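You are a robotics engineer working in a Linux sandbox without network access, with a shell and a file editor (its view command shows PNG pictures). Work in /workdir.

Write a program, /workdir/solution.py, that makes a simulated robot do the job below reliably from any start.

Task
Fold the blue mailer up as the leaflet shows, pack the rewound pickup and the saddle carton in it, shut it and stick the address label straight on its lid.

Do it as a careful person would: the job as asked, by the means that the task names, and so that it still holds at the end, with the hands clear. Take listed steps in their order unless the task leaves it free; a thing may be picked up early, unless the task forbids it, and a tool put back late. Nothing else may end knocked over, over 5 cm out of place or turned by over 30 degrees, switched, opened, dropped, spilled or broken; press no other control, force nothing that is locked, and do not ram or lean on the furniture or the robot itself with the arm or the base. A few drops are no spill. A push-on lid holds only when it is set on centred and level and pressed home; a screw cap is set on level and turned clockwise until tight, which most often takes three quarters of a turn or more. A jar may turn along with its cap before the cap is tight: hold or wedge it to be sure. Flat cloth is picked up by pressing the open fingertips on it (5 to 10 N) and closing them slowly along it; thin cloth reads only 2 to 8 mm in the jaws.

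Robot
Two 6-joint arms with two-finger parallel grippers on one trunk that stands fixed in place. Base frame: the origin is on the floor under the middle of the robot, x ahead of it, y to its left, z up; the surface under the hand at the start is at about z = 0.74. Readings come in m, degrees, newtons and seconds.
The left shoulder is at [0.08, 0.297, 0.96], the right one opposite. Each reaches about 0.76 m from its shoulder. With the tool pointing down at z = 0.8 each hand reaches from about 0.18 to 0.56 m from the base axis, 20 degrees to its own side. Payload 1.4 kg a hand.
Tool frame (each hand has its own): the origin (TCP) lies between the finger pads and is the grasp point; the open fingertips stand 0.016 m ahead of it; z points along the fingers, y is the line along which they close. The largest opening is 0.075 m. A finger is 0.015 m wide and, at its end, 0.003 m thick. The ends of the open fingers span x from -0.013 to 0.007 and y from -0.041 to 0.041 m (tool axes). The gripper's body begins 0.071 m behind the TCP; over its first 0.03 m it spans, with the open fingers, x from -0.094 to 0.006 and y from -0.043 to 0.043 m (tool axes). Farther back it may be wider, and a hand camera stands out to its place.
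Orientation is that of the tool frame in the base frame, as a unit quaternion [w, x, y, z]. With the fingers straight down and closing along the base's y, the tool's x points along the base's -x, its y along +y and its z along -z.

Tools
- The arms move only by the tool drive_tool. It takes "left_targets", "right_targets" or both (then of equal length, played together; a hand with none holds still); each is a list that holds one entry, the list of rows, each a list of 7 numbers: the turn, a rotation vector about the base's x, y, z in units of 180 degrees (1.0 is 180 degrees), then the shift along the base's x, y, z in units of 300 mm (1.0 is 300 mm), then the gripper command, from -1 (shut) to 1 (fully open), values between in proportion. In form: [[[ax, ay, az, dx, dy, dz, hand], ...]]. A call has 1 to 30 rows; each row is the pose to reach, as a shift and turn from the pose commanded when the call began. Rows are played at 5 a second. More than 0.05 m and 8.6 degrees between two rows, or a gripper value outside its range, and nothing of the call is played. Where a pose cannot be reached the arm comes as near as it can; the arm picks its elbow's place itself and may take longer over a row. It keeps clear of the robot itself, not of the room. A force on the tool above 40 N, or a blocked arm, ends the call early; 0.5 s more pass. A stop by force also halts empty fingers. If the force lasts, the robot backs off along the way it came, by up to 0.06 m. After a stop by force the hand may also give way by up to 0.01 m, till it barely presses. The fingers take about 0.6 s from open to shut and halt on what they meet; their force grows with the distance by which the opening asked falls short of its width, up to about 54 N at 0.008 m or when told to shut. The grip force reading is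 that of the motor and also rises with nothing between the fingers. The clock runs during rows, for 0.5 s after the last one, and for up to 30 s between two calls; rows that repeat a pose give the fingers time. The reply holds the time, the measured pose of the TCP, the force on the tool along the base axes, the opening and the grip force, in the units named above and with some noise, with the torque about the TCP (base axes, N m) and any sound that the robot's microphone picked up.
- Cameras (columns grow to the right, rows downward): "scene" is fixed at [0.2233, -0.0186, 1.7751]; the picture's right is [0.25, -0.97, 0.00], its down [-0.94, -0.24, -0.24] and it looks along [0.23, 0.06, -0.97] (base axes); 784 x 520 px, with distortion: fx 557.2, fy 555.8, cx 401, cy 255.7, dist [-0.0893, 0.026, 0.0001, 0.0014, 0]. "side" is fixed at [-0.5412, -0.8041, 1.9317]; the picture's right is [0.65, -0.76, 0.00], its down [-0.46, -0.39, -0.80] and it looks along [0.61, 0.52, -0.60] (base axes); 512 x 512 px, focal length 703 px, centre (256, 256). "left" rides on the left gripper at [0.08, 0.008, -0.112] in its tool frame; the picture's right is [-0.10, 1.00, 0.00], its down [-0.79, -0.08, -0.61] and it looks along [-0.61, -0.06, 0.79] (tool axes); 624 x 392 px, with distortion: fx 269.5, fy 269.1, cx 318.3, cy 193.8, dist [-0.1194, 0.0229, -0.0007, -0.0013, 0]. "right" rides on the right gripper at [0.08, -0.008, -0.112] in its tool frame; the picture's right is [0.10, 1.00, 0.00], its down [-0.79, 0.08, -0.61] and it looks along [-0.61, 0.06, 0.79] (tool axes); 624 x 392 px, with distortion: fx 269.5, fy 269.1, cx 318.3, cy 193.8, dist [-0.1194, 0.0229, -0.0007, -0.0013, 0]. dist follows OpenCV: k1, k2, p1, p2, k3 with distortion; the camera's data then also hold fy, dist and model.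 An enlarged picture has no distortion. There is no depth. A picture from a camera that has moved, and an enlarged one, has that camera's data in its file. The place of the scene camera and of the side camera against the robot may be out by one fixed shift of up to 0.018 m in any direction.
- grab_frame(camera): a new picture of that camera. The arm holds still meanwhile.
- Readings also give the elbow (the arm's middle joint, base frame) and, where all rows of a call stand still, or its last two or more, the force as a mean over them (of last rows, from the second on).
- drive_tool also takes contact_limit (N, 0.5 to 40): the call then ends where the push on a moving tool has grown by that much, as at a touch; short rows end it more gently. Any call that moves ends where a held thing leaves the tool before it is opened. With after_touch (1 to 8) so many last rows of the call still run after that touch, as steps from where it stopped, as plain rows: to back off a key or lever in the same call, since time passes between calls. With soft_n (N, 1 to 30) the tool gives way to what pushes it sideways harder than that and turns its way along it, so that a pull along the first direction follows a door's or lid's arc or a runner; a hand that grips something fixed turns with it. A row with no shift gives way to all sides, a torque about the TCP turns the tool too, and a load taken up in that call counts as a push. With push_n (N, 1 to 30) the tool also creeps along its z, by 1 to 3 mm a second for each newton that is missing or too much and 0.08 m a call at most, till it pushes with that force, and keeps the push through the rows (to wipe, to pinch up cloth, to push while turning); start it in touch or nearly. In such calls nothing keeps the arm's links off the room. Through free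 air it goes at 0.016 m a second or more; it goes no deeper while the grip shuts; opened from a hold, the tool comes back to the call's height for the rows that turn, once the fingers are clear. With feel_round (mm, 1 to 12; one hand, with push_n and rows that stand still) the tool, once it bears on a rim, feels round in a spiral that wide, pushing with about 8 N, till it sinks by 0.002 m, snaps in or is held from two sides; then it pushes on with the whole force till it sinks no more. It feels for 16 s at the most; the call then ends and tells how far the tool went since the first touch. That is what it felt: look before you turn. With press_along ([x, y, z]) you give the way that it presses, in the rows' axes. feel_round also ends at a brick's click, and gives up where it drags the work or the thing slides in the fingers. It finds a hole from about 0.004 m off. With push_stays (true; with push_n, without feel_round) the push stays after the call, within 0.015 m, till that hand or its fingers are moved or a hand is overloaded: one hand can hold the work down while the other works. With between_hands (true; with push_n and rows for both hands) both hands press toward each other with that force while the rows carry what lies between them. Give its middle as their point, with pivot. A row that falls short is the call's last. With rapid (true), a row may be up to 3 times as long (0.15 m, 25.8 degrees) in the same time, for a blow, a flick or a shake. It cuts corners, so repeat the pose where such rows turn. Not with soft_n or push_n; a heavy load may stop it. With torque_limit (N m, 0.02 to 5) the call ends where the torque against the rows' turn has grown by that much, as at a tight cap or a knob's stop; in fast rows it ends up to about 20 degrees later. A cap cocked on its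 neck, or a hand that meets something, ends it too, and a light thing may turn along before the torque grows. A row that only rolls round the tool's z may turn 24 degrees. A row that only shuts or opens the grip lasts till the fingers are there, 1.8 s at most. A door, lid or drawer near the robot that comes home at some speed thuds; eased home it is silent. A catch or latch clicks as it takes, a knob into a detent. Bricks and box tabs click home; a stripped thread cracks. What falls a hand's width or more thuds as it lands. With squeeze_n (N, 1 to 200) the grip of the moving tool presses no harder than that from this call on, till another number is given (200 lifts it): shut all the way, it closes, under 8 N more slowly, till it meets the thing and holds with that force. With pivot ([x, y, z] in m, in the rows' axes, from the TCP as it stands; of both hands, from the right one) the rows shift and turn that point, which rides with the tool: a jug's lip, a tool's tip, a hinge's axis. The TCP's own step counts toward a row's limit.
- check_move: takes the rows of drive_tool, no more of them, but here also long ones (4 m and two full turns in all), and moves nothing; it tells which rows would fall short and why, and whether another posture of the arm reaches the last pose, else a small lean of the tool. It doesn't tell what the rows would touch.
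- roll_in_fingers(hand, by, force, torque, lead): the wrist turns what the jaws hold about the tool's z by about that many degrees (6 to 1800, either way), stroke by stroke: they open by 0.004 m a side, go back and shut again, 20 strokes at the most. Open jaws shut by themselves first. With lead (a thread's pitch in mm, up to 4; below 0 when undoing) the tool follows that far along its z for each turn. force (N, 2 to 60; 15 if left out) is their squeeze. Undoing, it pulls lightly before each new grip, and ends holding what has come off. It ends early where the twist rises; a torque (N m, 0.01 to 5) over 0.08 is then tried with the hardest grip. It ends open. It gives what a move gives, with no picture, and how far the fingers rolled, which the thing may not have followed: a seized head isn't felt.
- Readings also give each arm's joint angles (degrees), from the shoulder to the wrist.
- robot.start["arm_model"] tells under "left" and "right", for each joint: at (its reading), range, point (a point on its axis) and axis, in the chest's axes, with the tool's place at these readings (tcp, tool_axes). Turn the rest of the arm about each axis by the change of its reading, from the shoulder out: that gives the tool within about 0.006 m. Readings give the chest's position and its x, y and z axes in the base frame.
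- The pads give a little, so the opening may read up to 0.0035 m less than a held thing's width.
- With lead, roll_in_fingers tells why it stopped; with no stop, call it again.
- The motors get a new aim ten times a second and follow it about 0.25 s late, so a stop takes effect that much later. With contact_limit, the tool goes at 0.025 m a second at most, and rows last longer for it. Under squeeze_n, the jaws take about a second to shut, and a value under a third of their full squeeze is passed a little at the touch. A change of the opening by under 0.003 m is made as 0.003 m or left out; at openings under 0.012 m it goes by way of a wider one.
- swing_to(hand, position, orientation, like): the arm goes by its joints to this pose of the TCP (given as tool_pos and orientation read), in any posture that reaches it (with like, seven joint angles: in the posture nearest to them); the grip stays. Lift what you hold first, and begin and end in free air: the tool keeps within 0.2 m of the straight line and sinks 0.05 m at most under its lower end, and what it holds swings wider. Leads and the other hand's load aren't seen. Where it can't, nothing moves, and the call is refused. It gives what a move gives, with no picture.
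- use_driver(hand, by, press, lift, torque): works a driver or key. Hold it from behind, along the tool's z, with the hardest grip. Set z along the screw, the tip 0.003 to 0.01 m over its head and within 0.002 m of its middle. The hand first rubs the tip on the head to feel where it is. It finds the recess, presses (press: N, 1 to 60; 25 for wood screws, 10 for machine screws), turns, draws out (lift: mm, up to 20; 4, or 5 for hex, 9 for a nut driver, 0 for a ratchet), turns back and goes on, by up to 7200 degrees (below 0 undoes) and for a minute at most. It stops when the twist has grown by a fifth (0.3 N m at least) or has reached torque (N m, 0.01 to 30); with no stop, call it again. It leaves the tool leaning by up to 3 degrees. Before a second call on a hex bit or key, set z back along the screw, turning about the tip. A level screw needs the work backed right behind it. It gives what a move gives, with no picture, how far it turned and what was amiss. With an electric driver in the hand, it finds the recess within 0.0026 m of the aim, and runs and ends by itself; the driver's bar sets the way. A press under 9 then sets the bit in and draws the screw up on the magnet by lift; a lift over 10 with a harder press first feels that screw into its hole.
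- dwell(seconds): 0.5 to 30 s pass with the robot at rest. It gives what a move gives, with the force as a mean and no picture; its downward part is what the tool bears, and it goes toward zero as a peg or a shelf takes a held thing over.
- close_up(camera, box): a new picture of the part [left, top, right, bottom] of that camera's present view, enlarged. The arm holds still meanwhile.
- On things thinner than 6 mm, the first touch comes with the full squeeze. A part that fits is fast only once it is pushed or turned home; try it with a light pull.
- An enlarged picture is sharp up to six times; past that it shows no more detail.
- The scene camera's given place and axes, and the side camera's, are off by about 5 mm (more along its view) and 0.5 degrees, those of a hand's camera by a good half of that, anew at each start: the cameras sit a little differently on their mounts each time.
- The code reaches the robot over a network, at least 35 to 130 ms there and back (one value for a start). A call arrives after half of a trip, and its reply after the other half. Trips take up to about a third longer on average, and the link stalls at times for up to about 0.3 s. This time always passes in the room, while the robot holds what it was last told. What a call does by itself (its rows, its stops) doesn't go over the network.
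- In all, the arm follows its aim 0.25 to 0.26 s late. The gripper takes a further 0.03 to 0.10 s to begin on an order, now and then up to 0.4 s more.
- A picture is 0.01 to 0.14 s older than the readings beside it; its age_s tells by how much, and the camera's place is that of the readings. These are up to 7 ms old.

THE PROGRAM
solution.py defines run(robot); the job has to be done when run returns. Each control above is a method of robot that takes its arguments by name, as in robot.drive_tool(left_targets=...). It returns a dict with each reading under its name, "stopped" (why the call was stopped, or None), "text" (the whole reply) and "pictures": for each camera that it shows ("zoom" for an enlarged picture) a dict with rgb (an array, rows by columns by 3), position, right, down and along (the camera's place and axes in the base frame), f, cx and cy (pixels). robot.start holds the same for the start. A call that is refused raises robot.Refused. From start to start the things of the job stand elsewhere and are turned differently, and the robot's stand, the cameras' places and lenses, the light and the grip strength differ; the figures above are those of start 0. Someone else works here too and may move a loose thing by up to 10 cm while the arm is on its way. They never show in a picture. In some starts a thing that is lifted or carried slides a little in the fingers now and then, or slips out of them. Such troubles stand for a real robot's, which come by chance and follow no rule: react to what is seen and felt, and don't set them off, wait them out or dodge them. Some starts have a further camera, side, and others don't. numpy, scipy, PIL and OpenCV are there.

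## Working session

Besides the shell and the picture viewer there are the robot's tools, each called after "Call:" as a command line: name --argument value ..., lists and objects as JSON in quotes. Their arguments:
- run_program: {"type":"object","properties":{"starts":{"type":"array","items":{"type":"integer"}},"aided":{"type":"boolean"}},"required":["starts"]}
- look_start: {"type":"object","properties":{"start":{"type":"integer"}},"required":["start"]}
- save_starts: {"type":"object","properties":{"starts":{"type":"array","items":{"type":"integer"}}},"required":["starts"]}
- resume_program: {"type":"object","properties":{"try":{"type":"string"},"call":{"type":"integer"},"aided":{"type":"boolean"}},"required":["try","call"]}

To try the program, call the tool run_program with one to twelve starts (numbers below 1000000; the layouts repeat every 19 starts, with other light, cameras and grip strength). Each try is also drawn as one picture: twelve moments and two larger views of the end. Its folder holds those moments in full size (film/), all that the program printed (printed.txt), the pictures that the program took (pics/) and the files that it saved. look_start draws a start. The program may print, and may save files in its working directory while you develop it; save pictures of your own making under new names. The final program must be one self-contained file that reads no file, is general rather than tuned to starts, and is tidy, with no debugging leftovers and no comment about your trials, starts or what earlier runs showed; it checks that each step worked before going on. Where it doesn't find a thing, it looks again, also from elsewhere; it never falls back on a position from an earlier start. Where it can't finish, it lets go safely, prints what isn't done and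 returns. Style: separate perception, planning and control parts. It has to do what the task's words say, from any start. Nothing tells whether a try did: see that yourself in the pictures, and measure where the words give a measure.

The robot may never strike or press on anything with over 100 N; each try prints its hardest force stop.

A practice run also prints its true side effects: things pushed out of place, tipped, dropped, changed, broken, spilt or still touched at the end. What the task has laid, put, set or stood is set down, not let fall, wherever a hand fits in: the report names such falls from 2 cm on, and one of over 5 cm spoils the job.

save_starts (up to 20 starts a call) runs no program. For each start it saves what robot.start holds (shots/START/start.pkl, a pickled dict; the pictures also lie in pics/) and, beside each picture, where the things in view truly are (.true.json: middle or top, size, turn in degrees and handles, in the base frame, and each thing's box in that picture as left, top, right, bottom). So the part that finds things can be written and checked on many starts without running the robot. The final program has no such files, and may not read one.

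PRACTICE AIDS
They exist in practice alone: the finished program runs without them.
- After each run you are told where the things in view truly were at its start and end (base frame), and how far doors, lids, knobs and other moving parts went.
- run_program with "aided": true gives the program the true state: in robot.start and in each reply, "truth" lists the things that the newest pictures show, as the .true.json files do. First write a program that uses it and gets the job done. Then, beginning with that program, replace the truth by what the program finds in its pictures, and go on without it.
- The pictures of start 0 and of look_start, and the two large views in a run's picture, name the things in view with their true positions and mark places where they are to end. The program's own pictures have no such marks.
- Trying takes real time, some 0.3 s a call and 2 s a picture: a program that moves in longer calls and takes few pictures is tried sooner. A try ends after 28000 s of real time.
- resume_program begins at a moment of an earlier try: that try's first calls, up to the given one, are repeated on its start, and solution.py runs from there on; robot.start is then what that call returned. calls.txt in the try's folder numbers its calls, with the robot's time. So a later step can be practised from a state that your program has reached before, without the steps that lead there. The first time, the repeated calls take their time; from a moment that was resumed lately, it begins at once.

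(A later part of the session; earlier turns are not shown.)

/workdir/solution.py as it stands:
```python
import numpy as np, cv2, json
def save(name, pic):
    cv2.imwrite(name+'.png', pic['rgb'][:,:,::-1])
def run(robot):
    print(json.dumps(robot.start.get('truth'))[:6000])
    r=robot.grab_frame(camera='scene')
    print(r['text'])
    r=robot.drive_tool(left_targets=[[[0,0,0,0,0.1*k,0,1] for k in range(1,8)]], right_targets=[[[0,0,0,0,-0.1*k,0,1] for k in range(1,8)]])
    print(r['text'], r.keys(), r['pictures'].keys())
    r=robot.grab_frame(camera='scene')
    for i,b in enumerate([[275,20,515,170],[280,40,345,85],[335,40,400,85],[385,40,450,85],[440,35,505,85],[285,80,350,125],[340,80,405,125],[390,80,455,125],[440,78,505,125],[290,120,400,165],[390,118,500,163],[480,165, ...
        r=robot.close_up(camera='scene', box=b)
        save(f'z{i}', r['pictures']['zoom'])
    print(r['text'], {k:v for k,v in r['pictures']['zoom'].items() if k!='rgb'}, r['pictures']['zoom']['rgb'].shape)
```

View /workdir/runs/002_start12/z0.png

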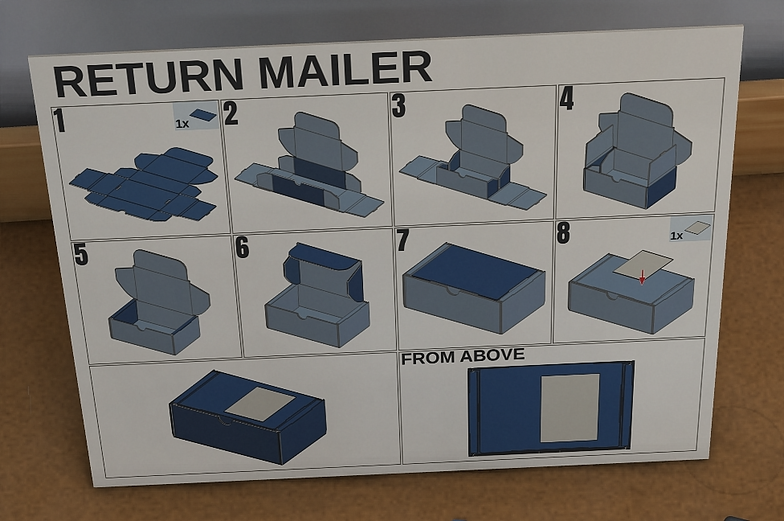

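View /workdir/dev/leaf1.png

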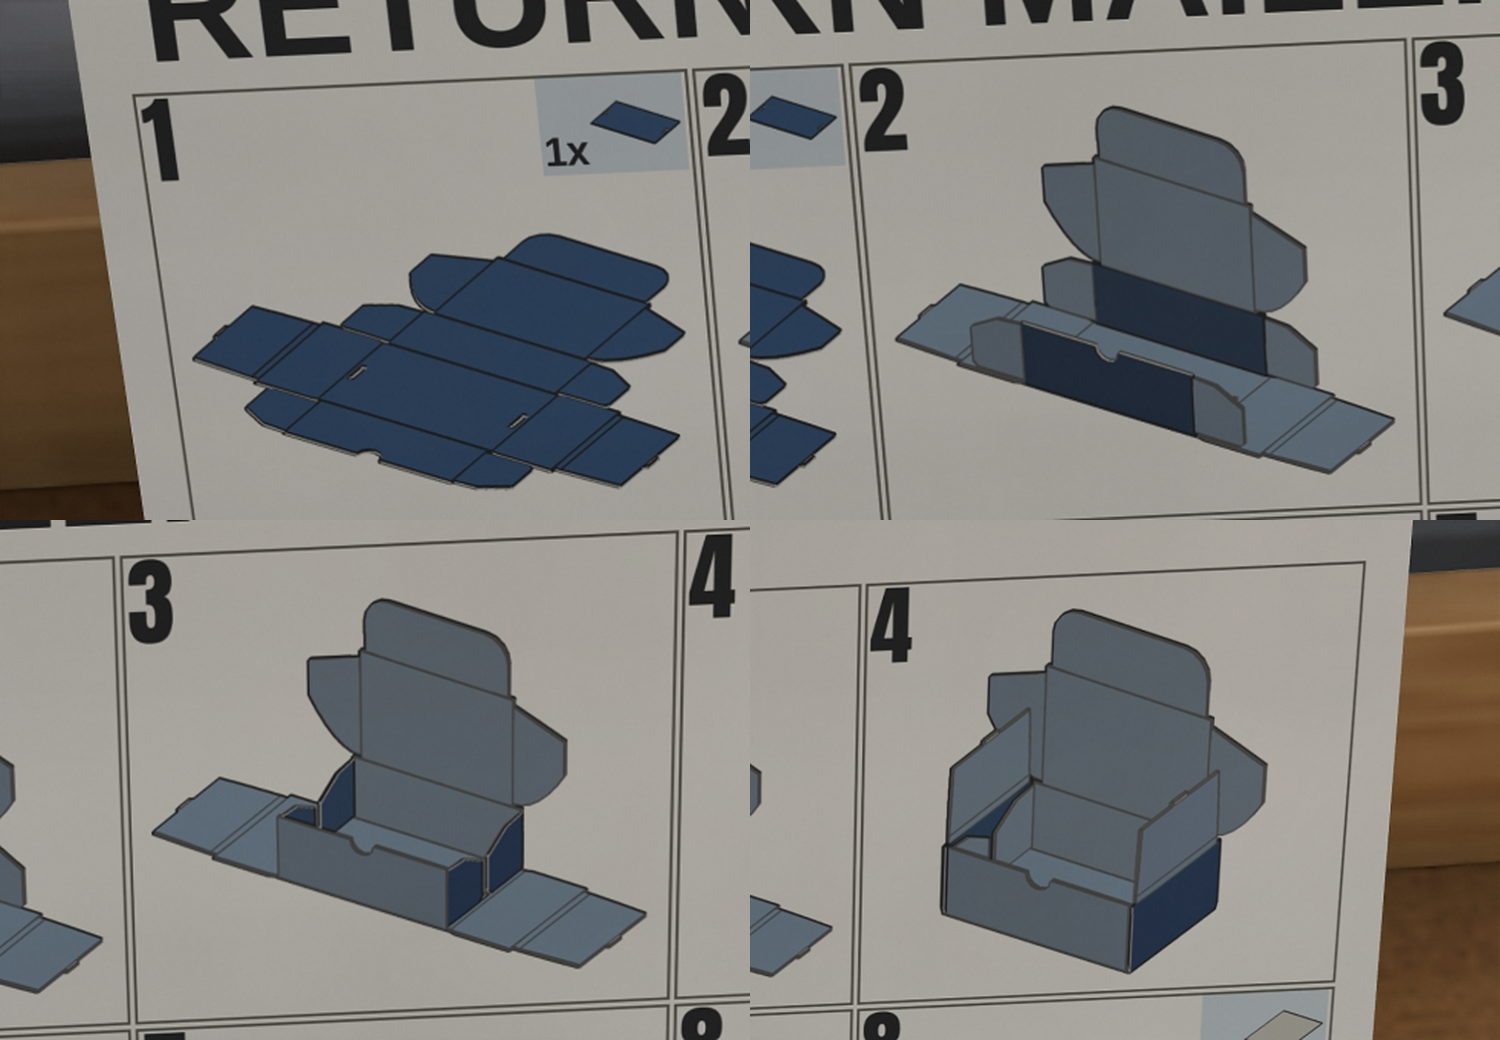

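View /workdir/dev/leaf2.png

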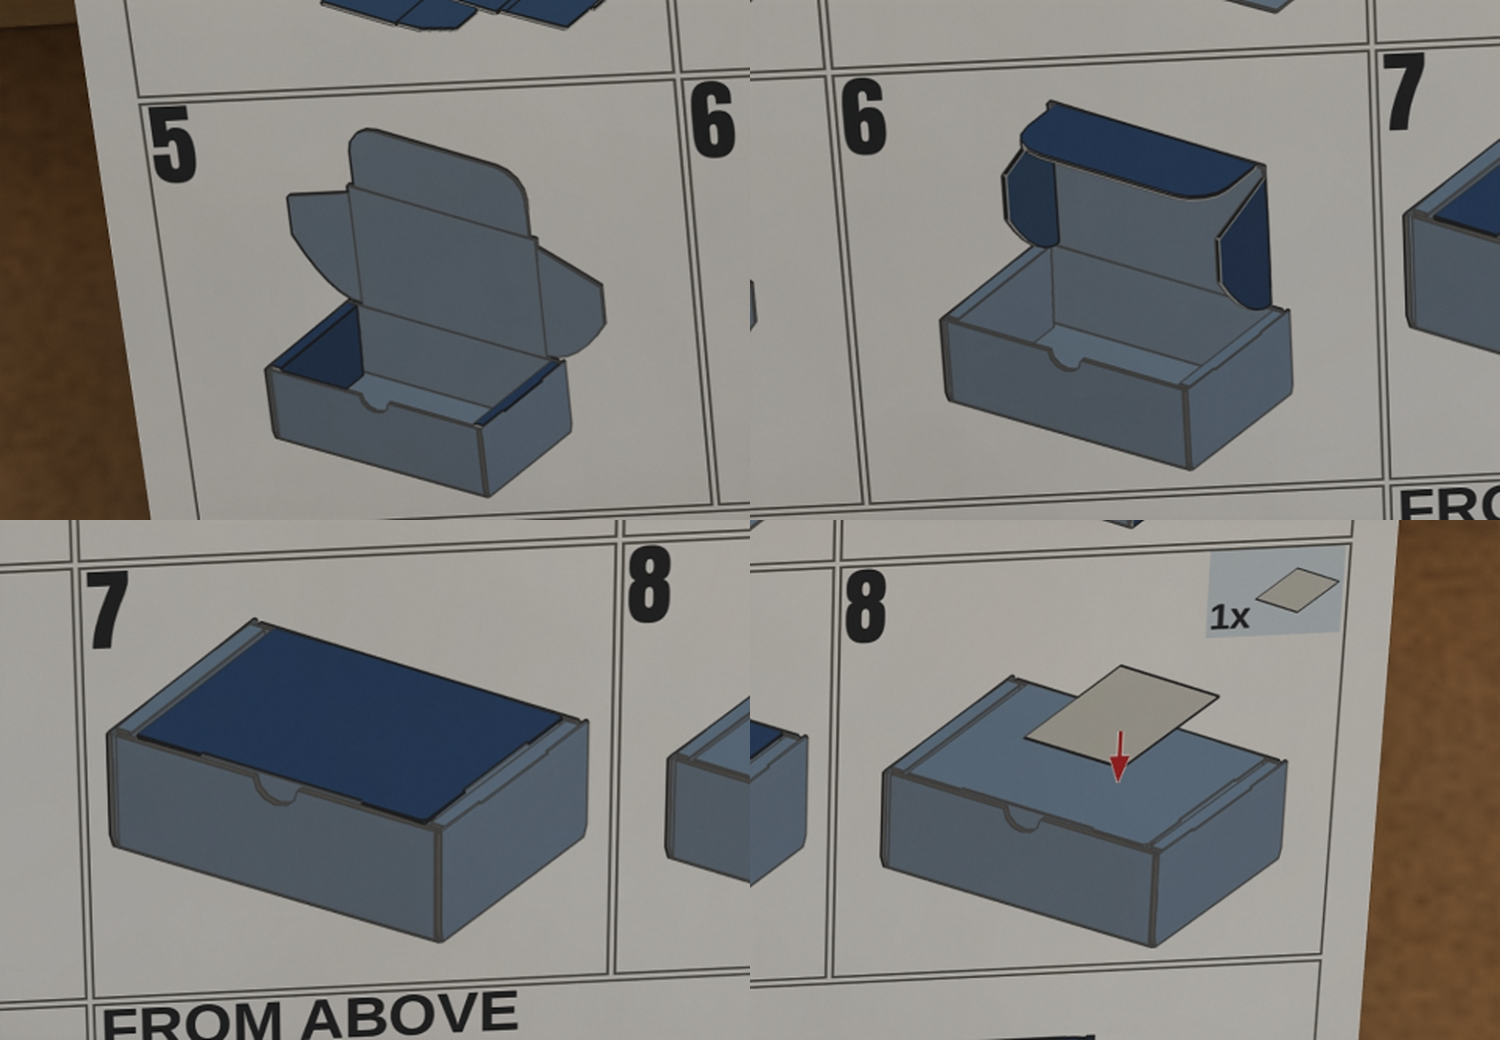

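View /workdir/runs/002_start12/z12.png

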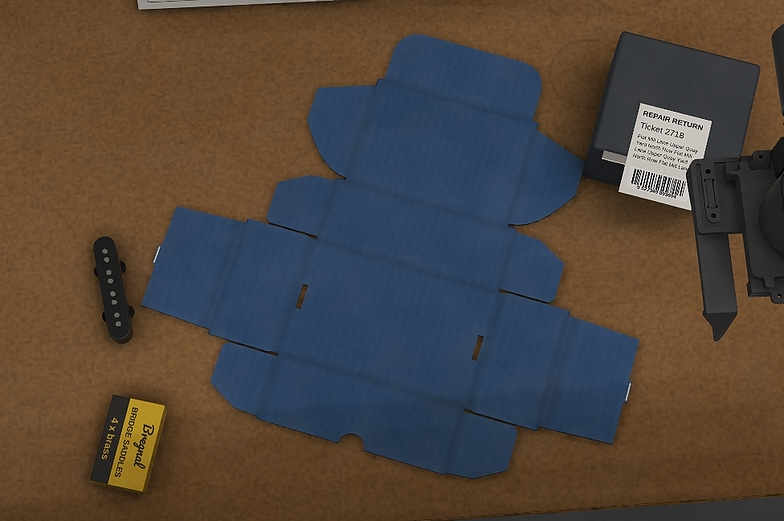

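View /workdir/runs/002_start12/film.png

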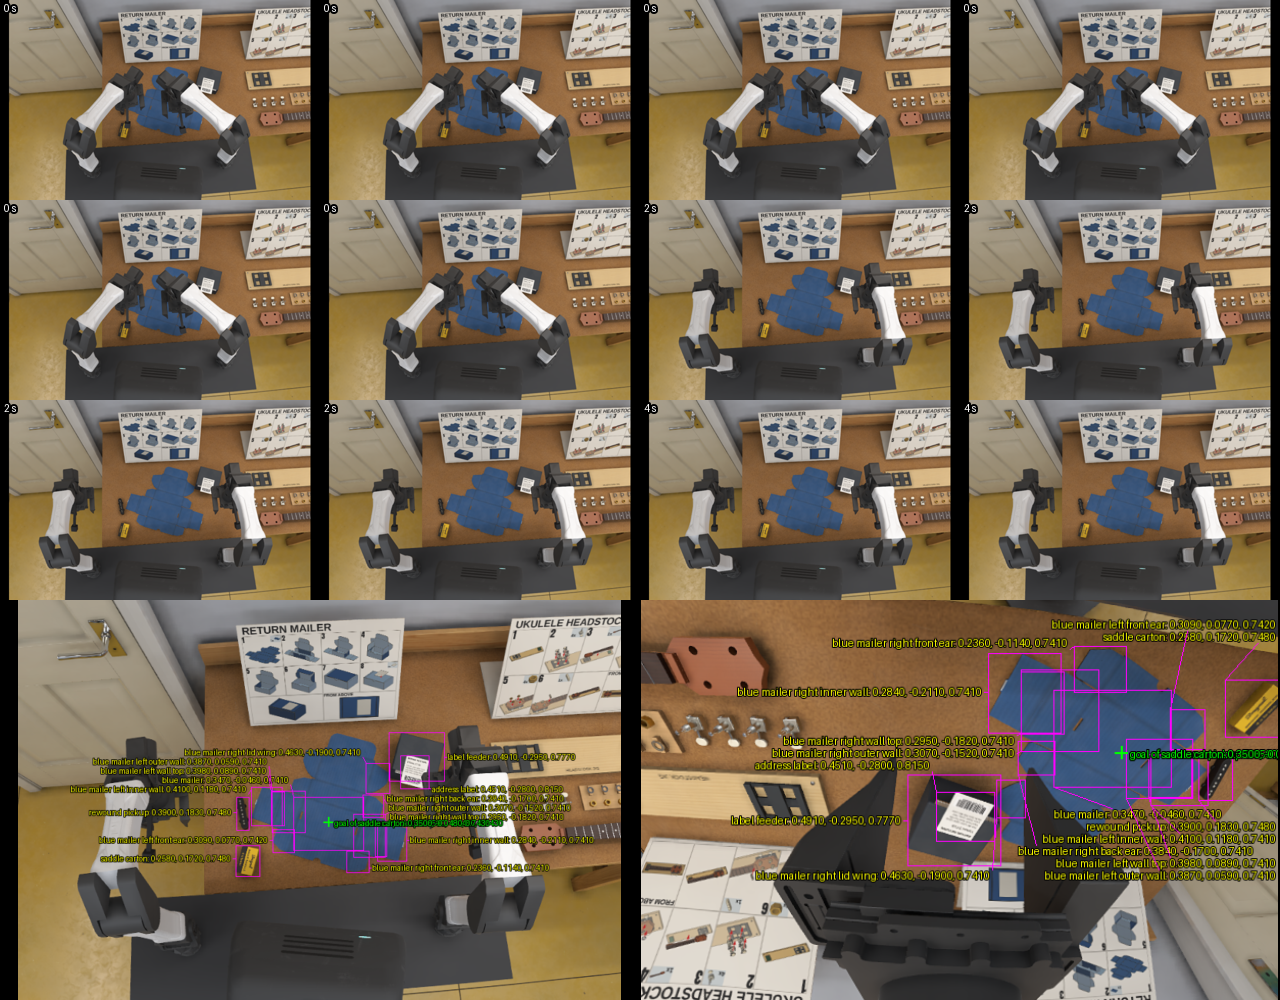

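```bash
cd /workdir; cat > dev/geom0.py <<'EOF'
import json,glob,numpy as np
acc={}
for i in range(19):
    T={}
    for f in glob.glob(f'/workdir/shots/{i}/pics/*.true.json'):
        for t in json.load(open(f))['things']: T[t['name']]=t
    m=T['blue mailer']; c=np.array(m['centre']); a=np.radians(m['yaw'])
    R=np.array([[np.cos(a),-np.sin(a),0],[np.sin(a),np.cos(a),0],[0,0,1]])
    for n,t in T.items():
        if n.startswith('blue mailer '):
            d=acc.setdefault(n,{})
            for k in ['centre','pivot','top']:
                if k in t: d.setdefault(k,[]).append(R.T@(np.array(t[k])-c))
            if 'handles' in t: d.setdefault('h',[]).append(R.T@(np.array(t['handles'][0])-c))
            if 'axis' in t: d.setdefault('axis',[]).append(R.T@(np.array(t['axis']))/1000)
            d['so']=t.get('shut_open')
    if 'label feeder' in T: 
        f=T['label feeder'];l=T['address label'];a=np.radians(f['yaw'])
        R=np.array([[np.cos(a),-np.sin(a),0],[np.sin(a),np.cos(a),0],[0,0,1]])
        print(f,R.T@(np.array(l['centre'])-f['centre']))
np.set_printoptions(precision=1,suppress=True)
for n,d in sorted(acc.items()):
    print(n[12:].ljust(18),len(d.get('centre',[])),{k:(np.round(np.mean(v,0)*1000,1).tolist() if k!='so' else v) for k,v in d.items()})
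EOF
python3 dev/geom0.py; python3 -c "import mujoco" ; pip list 2>/dev/null
```

```text
{'name': 'label feeder', 'centre': [0.383, -0.45, 0.777], 'size': [0.12, 0.118, 0.075], 'yaw': -94.0, 'tilt': 0, 'foot_top_z': [0.74, 0.815]} [-0.00106048 -0.04217672  0.038     ]
{'name': 'label feeder', 'centre': [0.457, -0.417, 0.777], 'size': [0.12, 0.118, 0.075], 'yaw': -108.0, 'tilt': 0, 'foot_top_z': [0.74, 0.815], 'box': [9, 174, 118, 256]} [ 0.00030596 -0.04301054  0.038     ]
{'name': 'label feeder', 'centre': [0.436, -0.348, 0.777], 'size': [0.12, 0.118, 0.075], 'yaw': -69.0, 'tilt': 0, 'foot_top_z': [0.74, 0.815], 'box': [17, 165, 134, 255]} [-0.00033101 -0.04271874  0.038     ]
back wall          15 {'centre': [-0.0, 80.5, 0.0], 'pivot': [-0.0, 51.3, 0.0], 'axis': [1.0, -0.0, 0.0], 'so': [90.0, 0.0]}
front wall         12 {'centre': [0.3, -80.3, 0.0], 'pivot': [0.1, -51.7, 0.0], 'axis': [-1.0, -0.0, 0.0], 'so': [90.0, 0.0]}
inside             0 {'top': [-0.0, 3.9, 2.0], 'so': None}
left back ear      14 {'centre': [-102.3, 78.9, 0.0], 'pivot': [-79.8, 81.1, 0.0], 'h': [-119.3, 75.1, 0.0], 'axis': [-0.0, 1.0, 0.0], 'so': [90.0, 0.0]}
left front ear     11 {'centre': [-102.1, -79.3, 0.1], 'pivot': [-79.8, -81.4, 0.1], 'h': [-119.3, -75.8, 0.1], 'axis': [-0.0, 1.0, 0.0], 'so': [90.0, 0.0]}
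left inner wall    15 {'centre': [-176.3, -0.2, 0.0], 'pivot': [-148.0, 0.1, 0.0], 'h': [-197.1, -0.1, 0.0], 'axis': [-0.0, 1.0, 0.0], 'so': [90.0, 0.0]}
left lid wing      7 {'centre': [-93.1, 159.5, 0.0], 'pivot': [-71.8, 157.5, 0.0], 'h': [-112.8, 169.6, 0.0], 'axis': [0.0, 1.0, 0.0], 'so': [90.0, 0.0]}
left outer wall    16 {'centre': [-112.5, -0.2, 0.0], 'pivot': [-83.2, -0.3, 0.0], 'axis': [-0.0, 1.0, 0.0], 'so': [90.0, 0.0]}
left wall top      16 {'centre': [-144.8, -0.2, 0.0], 'pivot': [-141.2, -0.1, 0.0], 'axis': [-0.0, 1.0, 0.0], 'so': [90.0, 0.0]}
lid                7 {'centre': [0.1, 159.4, 0.0], 'pivot': [-0.1, 109.4, 0.0], 'axis': [1.0, -0.0, 0.0], 'so': [90.0, 0.0]}
right back ear     14 {'centre': [102.4, 79.0, 0.0], 'pivot': [79.9, 81.2, 0.0], 'h': [119.5, 75.0, 0.0], 'axis': [0.0, -1.0, 0.0], 'so': [90.0, 0.0]}
right front ear    15 {'centre': [102.6, -79.2, 0.0], 'pivot': [80.2, -81.3, 0.0], 'h': [119.5, -75.1, 0.0], 'axis': [0.0, -1.0, 0.0], 'so': [90.0, 0.0]}
right inner wall   16 {'centre': [176.4, -0.1, 0.0], 'pivot': [148.2, -0.1, 0.0], 'h': [197.3, -0.1, 0.0], 'axis': [0.0, -1.0, 0.0], 'so': [90.0, 0.0]}
right lid wing     10 {'centre': [93.1, 159.7, 0.0], 'pivot': [72.1, 157.5, 0.0], 'h': [113.1, 169.7, 0.0], 'axis': [0.0, -1.0, 0.0], 'so': [90.0, 0.0]}
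right outer wall   19 {'centre': [112.6, 0.0, 0.0], 'pivot': [83.4, -0.0, 0.0], 'axis': [0.0, -1.0, 0.0], 'so': [90.0, 0.0]}
right wall top     17 {'centre': [144.9, -0.1, 0.0], 'pivot': [141.3, -0.1, 0.0], 'axis': [0.0, -1.0, 0.0], 'so': [90.0, 0.0]}
tuck flap          2 {'centre': [0.0, 234.8, 0.0], 'pivot': [0.6, 209.3, 0.0], 'h': [0.2, 251.9, 0.0], 'axis': [1.0, -0.0, 0.0], 'so': [90.0, 0.0]}
```

View /workdir/runs/002_start12/z10.png

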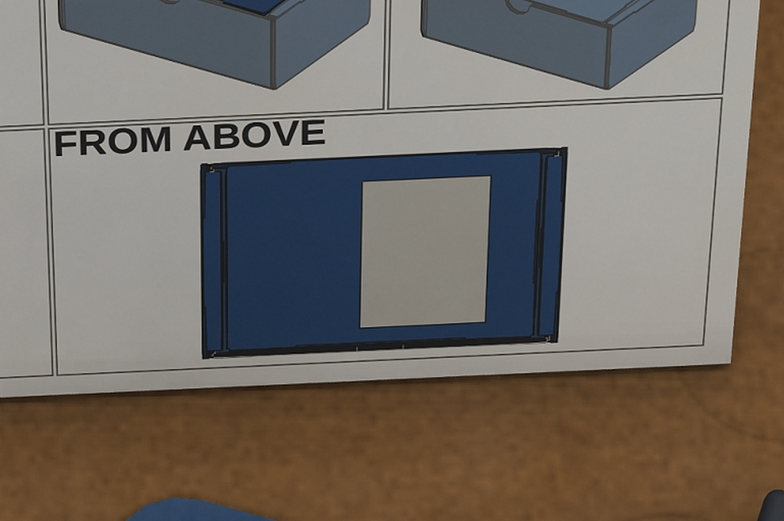

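View /workdir/runs/002_start12/z11.png

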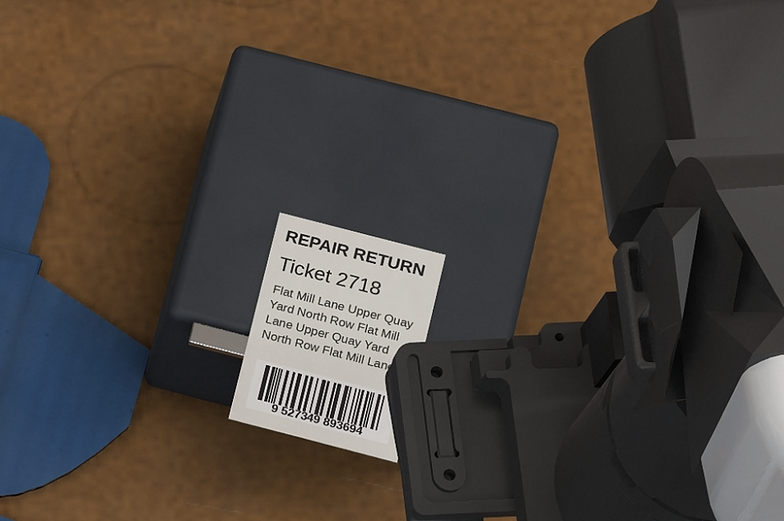

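```bash
cd /workdir
cat > dev/lib0.py <<'EOF'
import numpy as np, cv2, json, pickle, os, sys
from scipy.spatial.transform import Rotation as Rot
np.set_printoptions(precision=4, suppress=True, linewidth=160)
def rot(axis, deg):
    a=np.asarray(axis,float); return Rot.from_rotvec(a/np.linalg.norm(a)*np.radians(deg)).as_matrix()
def pose(p,R):
    T=np.eye(4); T[:3,:3]=R; T[:3,3]=p; return T
DOWN=np.diag([-1.,1.,-1.])
X,Y,Z=np.eye(3)
J=[0,1,3,4,5,6]
class Chain:
    def __init__(s,m,chest=(0,0,0.96)):
        s.at=np.radians(np.array(m['at'])[J]); s.lim=np.radians(np.array(m['range'])[J])
        s.pt=np.array(m['point'])[J]+chest; a=np.array(m['axis'])[J]; s.ax=a/np.linalg.norm(a,axis=1)[:,None]
        u,_,v=np.linalg.svd(np.array(m['tool_axes']).T)
        s.T0=pose(np.array(m['tcp'])+chest,u@v)
    def fk(s,q,full=False):
        T=np.eye(4); P=[];A=[];Ts=[]
        for i in range(6):
            P.append(T[:3,:3]@s.pt[i]+T[:3,3]); A.append(T[:3,:3]@s.ax[i])
            R=cv2.Rodrigues(s.ax[i]*(q[i]-s.at[i]))[0]
            T=T@pose(s.pt[i]-R@s.pt[i],R); Ts.append(T)
        T=T@s.T0
        return (T,np.array(P),np.array(A)) if full else T
    def jac(s,q):
        T,P,A=s.fk(q,True)
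        return T,np.vstack([np.cross(A,T[:3,3]-P).T,A.T])
    def ik(s,G,q):
        q=np.array(q,float)
        for it in range(60):
            T,Jm=s.jac(q)
            e=np.r_[G[:3,3]-T[:3,3],Rot.from_matrix(G[:3,:3]@T[:3,:3].T).as_rotvec()]
            if np.abs(e).max()<1e-5: break
            d=np.linalg.solve(Jm.T@Jm+1e-5*np.eye(6),Jm.T@e)
            q=np.clip(q+d*min(1,0.4/np.abs(d).max()),s.lim[:,0],s.lim[:,1])
        return q,np.linalg.norm(e[:3])+0.1*np.linalg.norm(e[3:])
def rd(r,h):
    q=r[h+'_orientation']; return pose(r[h+'_tool_pos'],Rot.from_quat([q[1],q[2],q[3],q[0]]).as_matrix())
def rq(r,h): return np.radians(np.array(r[h+'_joint angles'])[J])
def diff(A,B):
    return np.linalg.norm(A[:3,3]-B[:3,3]), np.degrees(Rot.from_matrix(A[:3,:3]@B[:3,:3].T).magnitude())
def interp(A,B,t):
    rv=Rot.from_matrix(B[:3,:3]@A[:3,:3].T).as_rotvec()
    return pose(A[:3,3]*(1-t)+B[:3,3]*t,Rot.from_rotvec(rv*t).as_matrix()@A[:3,:3])
H=('left','right')
class Bot:
    def __init__(s,robot):
        s.robot=robot; s.r=robot.start; s.cmd={h:rd(s.r,h) for h in H}; s.grip={h:1. for h in H}; s.log=[]
    def rows(s,h,P,G):
        C=s.cmd[h]
        return [[*map(float,Rot.from_matrix(T[:3,:3]@C[:3,:3].T).as_rotvec()/np.pi),*map(float,(T[:3,3]-C[:3,3])/0.3),float(g)] for T,g in zip(P,G)]
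    def move(s,left=None,right=None,grip=None,step=0.04,dstep=8,hold=0,**kw):
        W={h:w for h,w in (('left',left),('right',right)) if w is not None}
        grip=grip or {}
        for h in grip: W.setdefault(h,s.cmd[h])
        W={h:([w] if isinstance(w,np.ndarray) else list(w)) for h,w in W.items()}
        n=max(len(w) for w in W.values()); P={h:[] for h in W}; last={h:s.cmd[h] for h in W}
        for k in range(n):
            nx={h:W[h][min(k,len(W[h])-1)] for h in W}
            m=max(1,*[int(np.ceil(max(diff(last[h],nx[h])[0]/step,diff(last[h],nx[h])[1]/dstep)-1e-9)) for h in W])
            for h in W: P[h]+=[interp(last[h],nx[h],(i+1)/m) for i in range(m)]
            last=nx
        for h in W: P[h]+=[last[h]]*hold
        s.grip.update(grip); N=len(P[h])
        for i in range(0,N,30):
            s.r=s.robot.drive_tool(**{h+'_targets':[s.rows(h,P[h][i:i+30],[s.grip[h]]*30)] for h in W},**kw)
            for h in W: s.cmd[h]=P[h][i:i+30][-1]
            s.log.append(dict(cmd=dict(s.cmd),r={k:v for k,v in s.r.items() if k!='pictures'}))
            extra=[l for l in s.r['text'].split('\n') if not l.startswith(('time','left_','right_','chest','left joints','right joints'))]
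            if s.r['stopped'] or extra: print('  !!',s.r['stopped'],extra)
            if s.r['stopped']: break
        return s.r
    def snap(s,cam,name=None,box=None):
        r=s.robot.grab_frame(camera=cam) if box is None else s.robot.close_up(camera=cam,box=[int(b) for b in box])
        p=r['pictures'][cam if box is None else 'zoom']
        s.truth={t['name'].replace('blue mailer ',''):t for t in r.get('truth',[])}
        s.log.append(dict(cmd=dict(s.cmd),r={k:v for k,v in s.r.items() if k!='pictures'},pic=p,name=name,cam=cam,truth=s.truth))
        if name: cv2.imwrite(name+'.png',p['rgb'][:,:,::-1])
        return p
    def dump(s): pickle.dump(s.log,open('log.pkl','wb'))
def project(p,P):
    d=np.atleast_2d(P)-p['position']; z=d@p['along']; x=d@p['right']/z; y=d@p['down']/z
    k=p.get('dist')
    if k is not None:
        r2=x*x+y*y; f=1+k[0]*r2+k[1]*r2*r2+k[4]*r2**3
        x,y=x*f+2*k[2]*x*y+k[3]*(r2+2*x*x),y*f+k[2]*(r2+2*y*y)+2*k[3]*x*y
    return np.c_[x*p['f']+p['cx'],y*p.get('fy',p['f'])+p['cy']]
def boxat(p,P,half):
    u,v=project(p,P)[0]; return [u-half*1.5,v-half,u+half*1.5,v+half]
def mframe(truth):
    t=truth['blue mailer']; return pose([*t['centre'][:2],0.74],rot(Z,t['yaw']))
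EOF
cat > dev/e1.py <<'EOF'
def run(robot):
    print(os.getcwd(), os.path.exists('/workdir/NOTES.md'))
    b=Bot(robot); ch={h:Chain(robot.start['arm_model'][h]) for h in H}
    b.move(left=pose([0.25,0.42,1.0],DOWN),right=pose([0.25,-0.45,1.0],DOWN))
    p=b.snap('scene','s0'); M=mframe(b.truth)
    for i,(x,y) in enumerate([(0,0.05),(-0.13,0),(0.13,0),(0,-0.04),(-0.07,0.15),(0.07,0.15),(0,0.2)]):
        b.snap('scene',f'm{i}',boxat(p,(M@[x,y,0,1])[:3],130 if i==0 else 45))
    # gripper views: left hand held level, seen from the scene camera, in three rolls
    c=np.array([0.36,0.0,0.98])
    for i,(roll,g) in enumerate([(0,1),(90,1),(90,-1),(0,-1),(-90,1)]):
        R=rot(-Y,roll)@rot(X,-90)@DOWN
        T=pose(c,R); print(np.degrees(ch['left'].ik(T,rq(b.r,'left'))[0]))
        b.move(left=T,grip={'left':g},hold=3)
        T=rd(b.r,'left'); print(T[:3,3],diff(T,b.cmd['left']),diff(T,ch['left'].fk(rq(b.r,'left'))))
        b.snap('scene',f'g{i}',boxat(p,T[:3,3]-0.1*T[:3,2],110))
        b.snap('scene',f'gt{i}',boxat(p,T[:3,3]-0.03*T[:3,2],44))
        b.snap('left',f'h{i}')
    b.dump()
EOF
cat dev/lib0.py dev/e1.py > solution.py
```

```text
(no output)
```

Call:
run_program --starts '[6]' --aided true

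```text
start 6: the program ran to its end; ended at 20 s after 29 calls; force stops 0; side effects: none; picture: runs/003_start6/film.png
truly, at the start (base frame, m): blue mailer middle [0.386, -0.112, 0.741], turned -69.0 degrees; rewound pickup middle [0.363, 0.195, 0.748], turned -5.0 degrees; blue mailer inside top [0.39, -0.11, 0.743], turned -69.0 degrees; saddle carton middle [0.483, 0.137, 0.748], turned -30.0 degrees; address label middle [0.448, -0.36, 0.815], turned -127.0 degrees; blue mailer left inner wall middle [0.323, 0.053, 0.741], turned to -0.0 degrees (shut 90.0, open 0.0); blue mailer right front ear middle [0.349, -0.236, 0.741], turned to -0.0 degrees (shut 90.0, open 0.0); blue mailer left wall top middle [0.334, 0.023, 0.741], turned to -0.0 degrees (shut 90.0, open 0.0); blue mailer left outer wall middle [0.346, -0.007, 0.741], turned to -0.0 degrees (shut 90.0, open 0.0); blue mailer front wall middle [0.311, -0.141, 0.741], turned to 0.0 degrees (shut 90.0, open 0.0); blue mailer right outer wall middle [0.426, -0.217, 0.741], turned to -0.0 degrees (shut 90.0, open 0.0); blue mailer right wall top middle [0.438, -0.247, 0.741], turned to -0.0 degrees (shut 90.0, open 0.0); blue mailer left back ear middle [0.423, 0.012, 0.741], turned to 0.0 degrees (shut 90.0, open 0.0); blue mailer left front ear middle [0.276, -0.045, 0.741], turned to -0.0 degrees (shut 90.0, open 0.0); blue mailer right inner wall middle [0.449, -0.277, 0.741], turned to -0.0 degrees (shut 90.0, open 0.0); blue mailer right back ear middle [0.497, -0.179, 0.741], turned to 0.0 degrees (shut 90.0, open 0.0)
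truly, at the end (base frame, m): blue mailer middle [0.386, -0.112, 0.741], turned -69.0 degrees; rewound pickup middle [0.363, 0.195, 0.748], turned -5.0 degrees; blue mailer inside top [0.39, -0.11, 0.743], turned -69.0 degrees; saddle carton middle [0.483, 0.137, 0.748], turned -30.0 degrees; address label middle [0.448, -0.36, 0.815], turned -127.0 degrees; blue mailer left outer wall middle [0.346, -0.007, 0.741], turned to -0.0 degrees (shut 90.0, open 0.0); blue mailer left wall top middle [0.334, 0.023, 0.741], turned to -0.0 degrees (shut 90.0, open 0.0); blue mailer left inner wall middle [0.323, 0.053, 0.741], turned to -0.0 degrees (shut 90.0, open 0.0); blue mailer left back ear middle [0.423, 0.012, 0.741], turned to 0.0 degrees (shut 90.0, open 0.0); blue mailer left front ear middle [0.276, -0.045, 0.741], turned to -0.0 degrees (shut 90.0, open 0.0); blue mailer back wall middle [0.462, -0.083, 0.741], turned to -0.0 degrees (shut 90.0, open 0.0); blue mailer front wall middle [0.311, -0.141, 0.741], turned to 0.0 degrees (shut 90.0, open 0.0); blue mailer left lid wing middle [0.502, 0.032, 0.741], turned to 0.0 degrees (shut 90.0, open 0.0); blue mailer lid middle [0.535, -0.055, 0.741], turned to -0.0 degrees (shut 90.0, open 0.0); machine head middle [0.409, -0.541, 0.763], turned -86.0 degrees; machine head middle [0.409, -0.595, 0.763], turned -96.0 degrees
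truly, parts that move: blue mailer left inner wall turns from 90 (shut) to 0 (open) degrees: -0 at the start, -0 to -0 on the way, -0 at the end; blue mailer right front ear turns from 90 (shut) to 0 (open) degrees: -0 at the start, -0 to -0 on the way, -0 at the end; blue mailer left wall top turns from 90 (shut) to 0 (open) degrees: -0 at the start, -0 to -0 on the way, -0 at the end; blue mailer left outer wall turns from 90 (shut) to 0 (open) degrees: -0 at the start, -0 to -0 on the way, -0 at the end; blue mailer front wall turns from 90 (shut) to 0 (open) degrees: 0 at the start, 0 to 0 on the way, 0 at the end; blue mailer right outer wall turns from 90 (shut) to 0 (open) degrees: -0 at the start, -0 to -0 on the way, -0 at the end; blue mailer right wall top turns from 90 (shut) to 0 (open) degrees: -0 at the start, -0 to -0 on the way, -0 at the end; blue mailer left back ear turns from 90 (shut) to 0 (open) degrees: 0 at the start, 0 to 0 on the way, 0 at the end
/workdir/runs/003_start6 True
[ 21.2321  30.1506 129.2352 -69.3965  21.234   90.0064]
[0.3633 0.0012 0.982 ] (np.float64(0.004041039470235371), np.float64(0.30322585045875944)) (np.float64(0.00017273420858251946), np.float64(0.10143691879698648))
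[ 24.0142  15.2119 137.6664 -62.8894  24.0154   0.0069]
[0.3606 0.0004 0.978 ] (np.float64(0.002126029162546929), np.float64(0.5842995316732525)) (np.float64(0.0007474089695923542), np.float64(0.0718019458524273))
[ 24.0142  15.2119 137.6664 -62.8894  24.0154   0.0069]
[0.3604 0.0007 0.9783] (np.float64(0.0018814887722227117), np.float64(0.42876035241801264)) (np.float64(0.0005389237573714587), np.float64(0.13074033760867126))
[ 21.2311  30.149  129.2364 -69.3957  21.2331  90.006 ]
[ 0.3595 -0.0009  0.982 ] (np.float64(0.0022494443758404002), np.float64(0.36242384902721775)) (np.float64(0.00038151408001390745), np.float64(0.041340053282775416))
[ 22.8899  41.3444 135.0768 -86.4262  22.8906 118.    ]
  !! None ['left hand out of reach, approached as far as the arm can: row 5 (row 5: joint 6 at its end (1 is at the shoulder); short by 0.001 m and 5.0 degrees)']
[0.3601 0.0007 0.9776] (np.float64(0.00250199920063932), np.float64(57.49688719244695)) (np.float64(0.0002294897005740032), np.float64(0.09298458176053355))
```

```bash
cd /workdir; cat > dev/mont.py <<'EOF'
import sys,cv2,numpy as np,os
out,cols,w=sys.argv[1],int(sys.argv[2]),int(sys.argv[3]); fs=sys.argv[4:]
ims=[]
for f in fs:
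    im=cv2.imread(f)
    if im is None: print('missing',f); continue
    h=int(w*2/3); s=min(w/im.shape[1],h/im.shape[0]); im=cv2.resize(im,None,fx=s,fy=s,interpolation=cv2.INTER_AREA)
    g=float(os.environ.get('G',1))
    if g!=1: im=(255*(im/255.)**g).astype(np.uint8)
    c=np.zeros((h,w,3),np.uint8); c[:im.shape[0],:im.shape[1]]=im[:h,:w]
    cv2.putText(c,os.path.basename(f)[:-4],(5,18),0,0.6,(0,0,255),2); ims.append(c)
while len(ims)%cols: ims.append(np.zeros_like(ims[0]))
cv2.imwrite(out,np.vstack([np.hstack(ims[i:i+cols]) for i in range(0,len(ims),cols)]))
EOF
cd runs/003_start6; G=0.6 python3 ../../dev/mont.py ../../dev/v.png 2 784 g0.png g1.png gt0.png gt1.png gt3.png h3.png
```

```text
(no output)
```

View /workdir/dev/v.png

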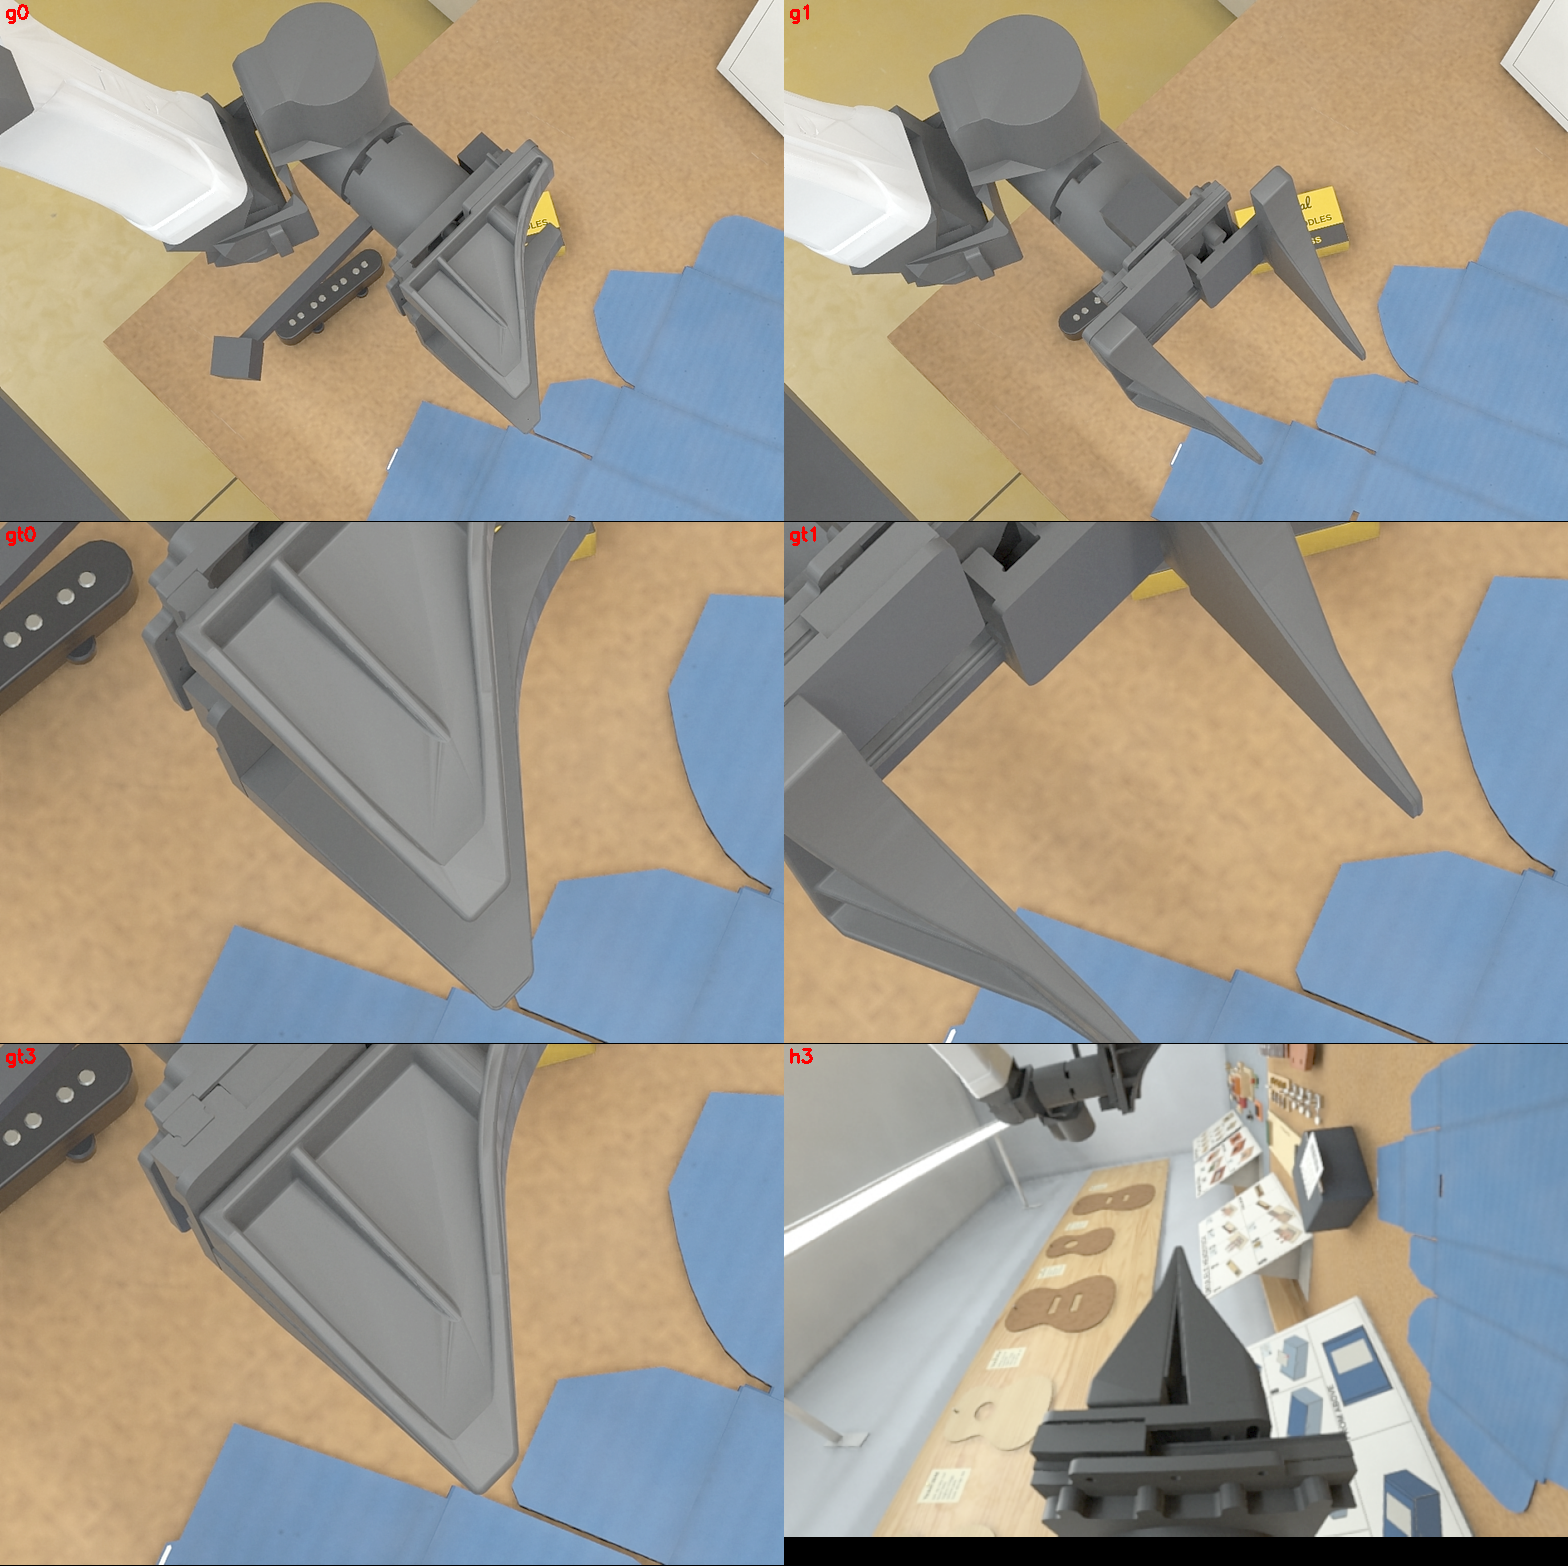

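```bash
cd /workdir; cat > dev/a1.py <<'EOF'
import sys; sys.path.insert(0,'/workdir/dev')
from lib0 import *
L=[l for l in pickle.load(open('runs/003_start6/log.pkl','rb')) if 'pic' in l]
D={l['name']:l for l in L}
def rect(p,O,U,V,ur,vr,s,grid=10):
    u=np.arange(ur[0],ur[1],1/s); v=np.arange(vr[1],vr[0],-1/s); uu,vv=np.meshgrid(u,v)
    P=O+uu.reshape(-1,1)*U/1000+vv.reshape(-1,1)*V/1000
    m=project(p,P).astype(np.float32).reshape(*uu.shape,2)
    im=cv2.remap(p['rgb'],m[...,0],m[...,1],cv2.INTER_LINEAR)[:,:,::-1]
    im=(255*(im/255.)**0.6).astype(np.uint8).copy()
    if grid:
        for a in range(int(np.ceil(ur[0]/grid))*grid,ur[1],grid):
            for b in range(int(np.ceil(vr[0]/grid))*grid,vr[1],grid):
                cv2.circle(im,(int((a-ur[0])*s),int((vr[1]-b)*s)),1,(0,0,255),-1)
            if a%(2*grid)==0: cv2.putText(im,str(a),(int((a-ur[0])*s)-8,12),0,0.35,(255,0,0),1)
        for b in range(int(np.ceil(vr[0]/grid))*grid,vr[1],grid):
            if b%(2*grid)==0: cv2.putText(im,str(b),(0,int((vr[1]-b)*s)+4),0,0.35,(255,0,0),1)
    return im
if __name__=='__main__':
    T=rd(D['g3']['r'],'left'); a=rect(D['g3']['pic'],T[:3,3],T[:3,0],-T[:3,2],(-130,120),(-30,270),2.6)
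    T=rd(D['g2']['r'],'left'); b=rect(D['g2']['pic'],T[:3,3],T[:3,1],-T[:3,2],(-80,80),(-30,270),2.6)
    T=rd(D['g1']['r'],'left'); c=rect(D['g1']['pic'],T[:3,3],T[:3,1],-T[:3,2],(-80,80),(-30,270),2.6)
    cv2.imwrite('dev/v.png',np.hstack([a,b,c]))
EOF
python3 dev/a1.py
```

```text
(no output)
```

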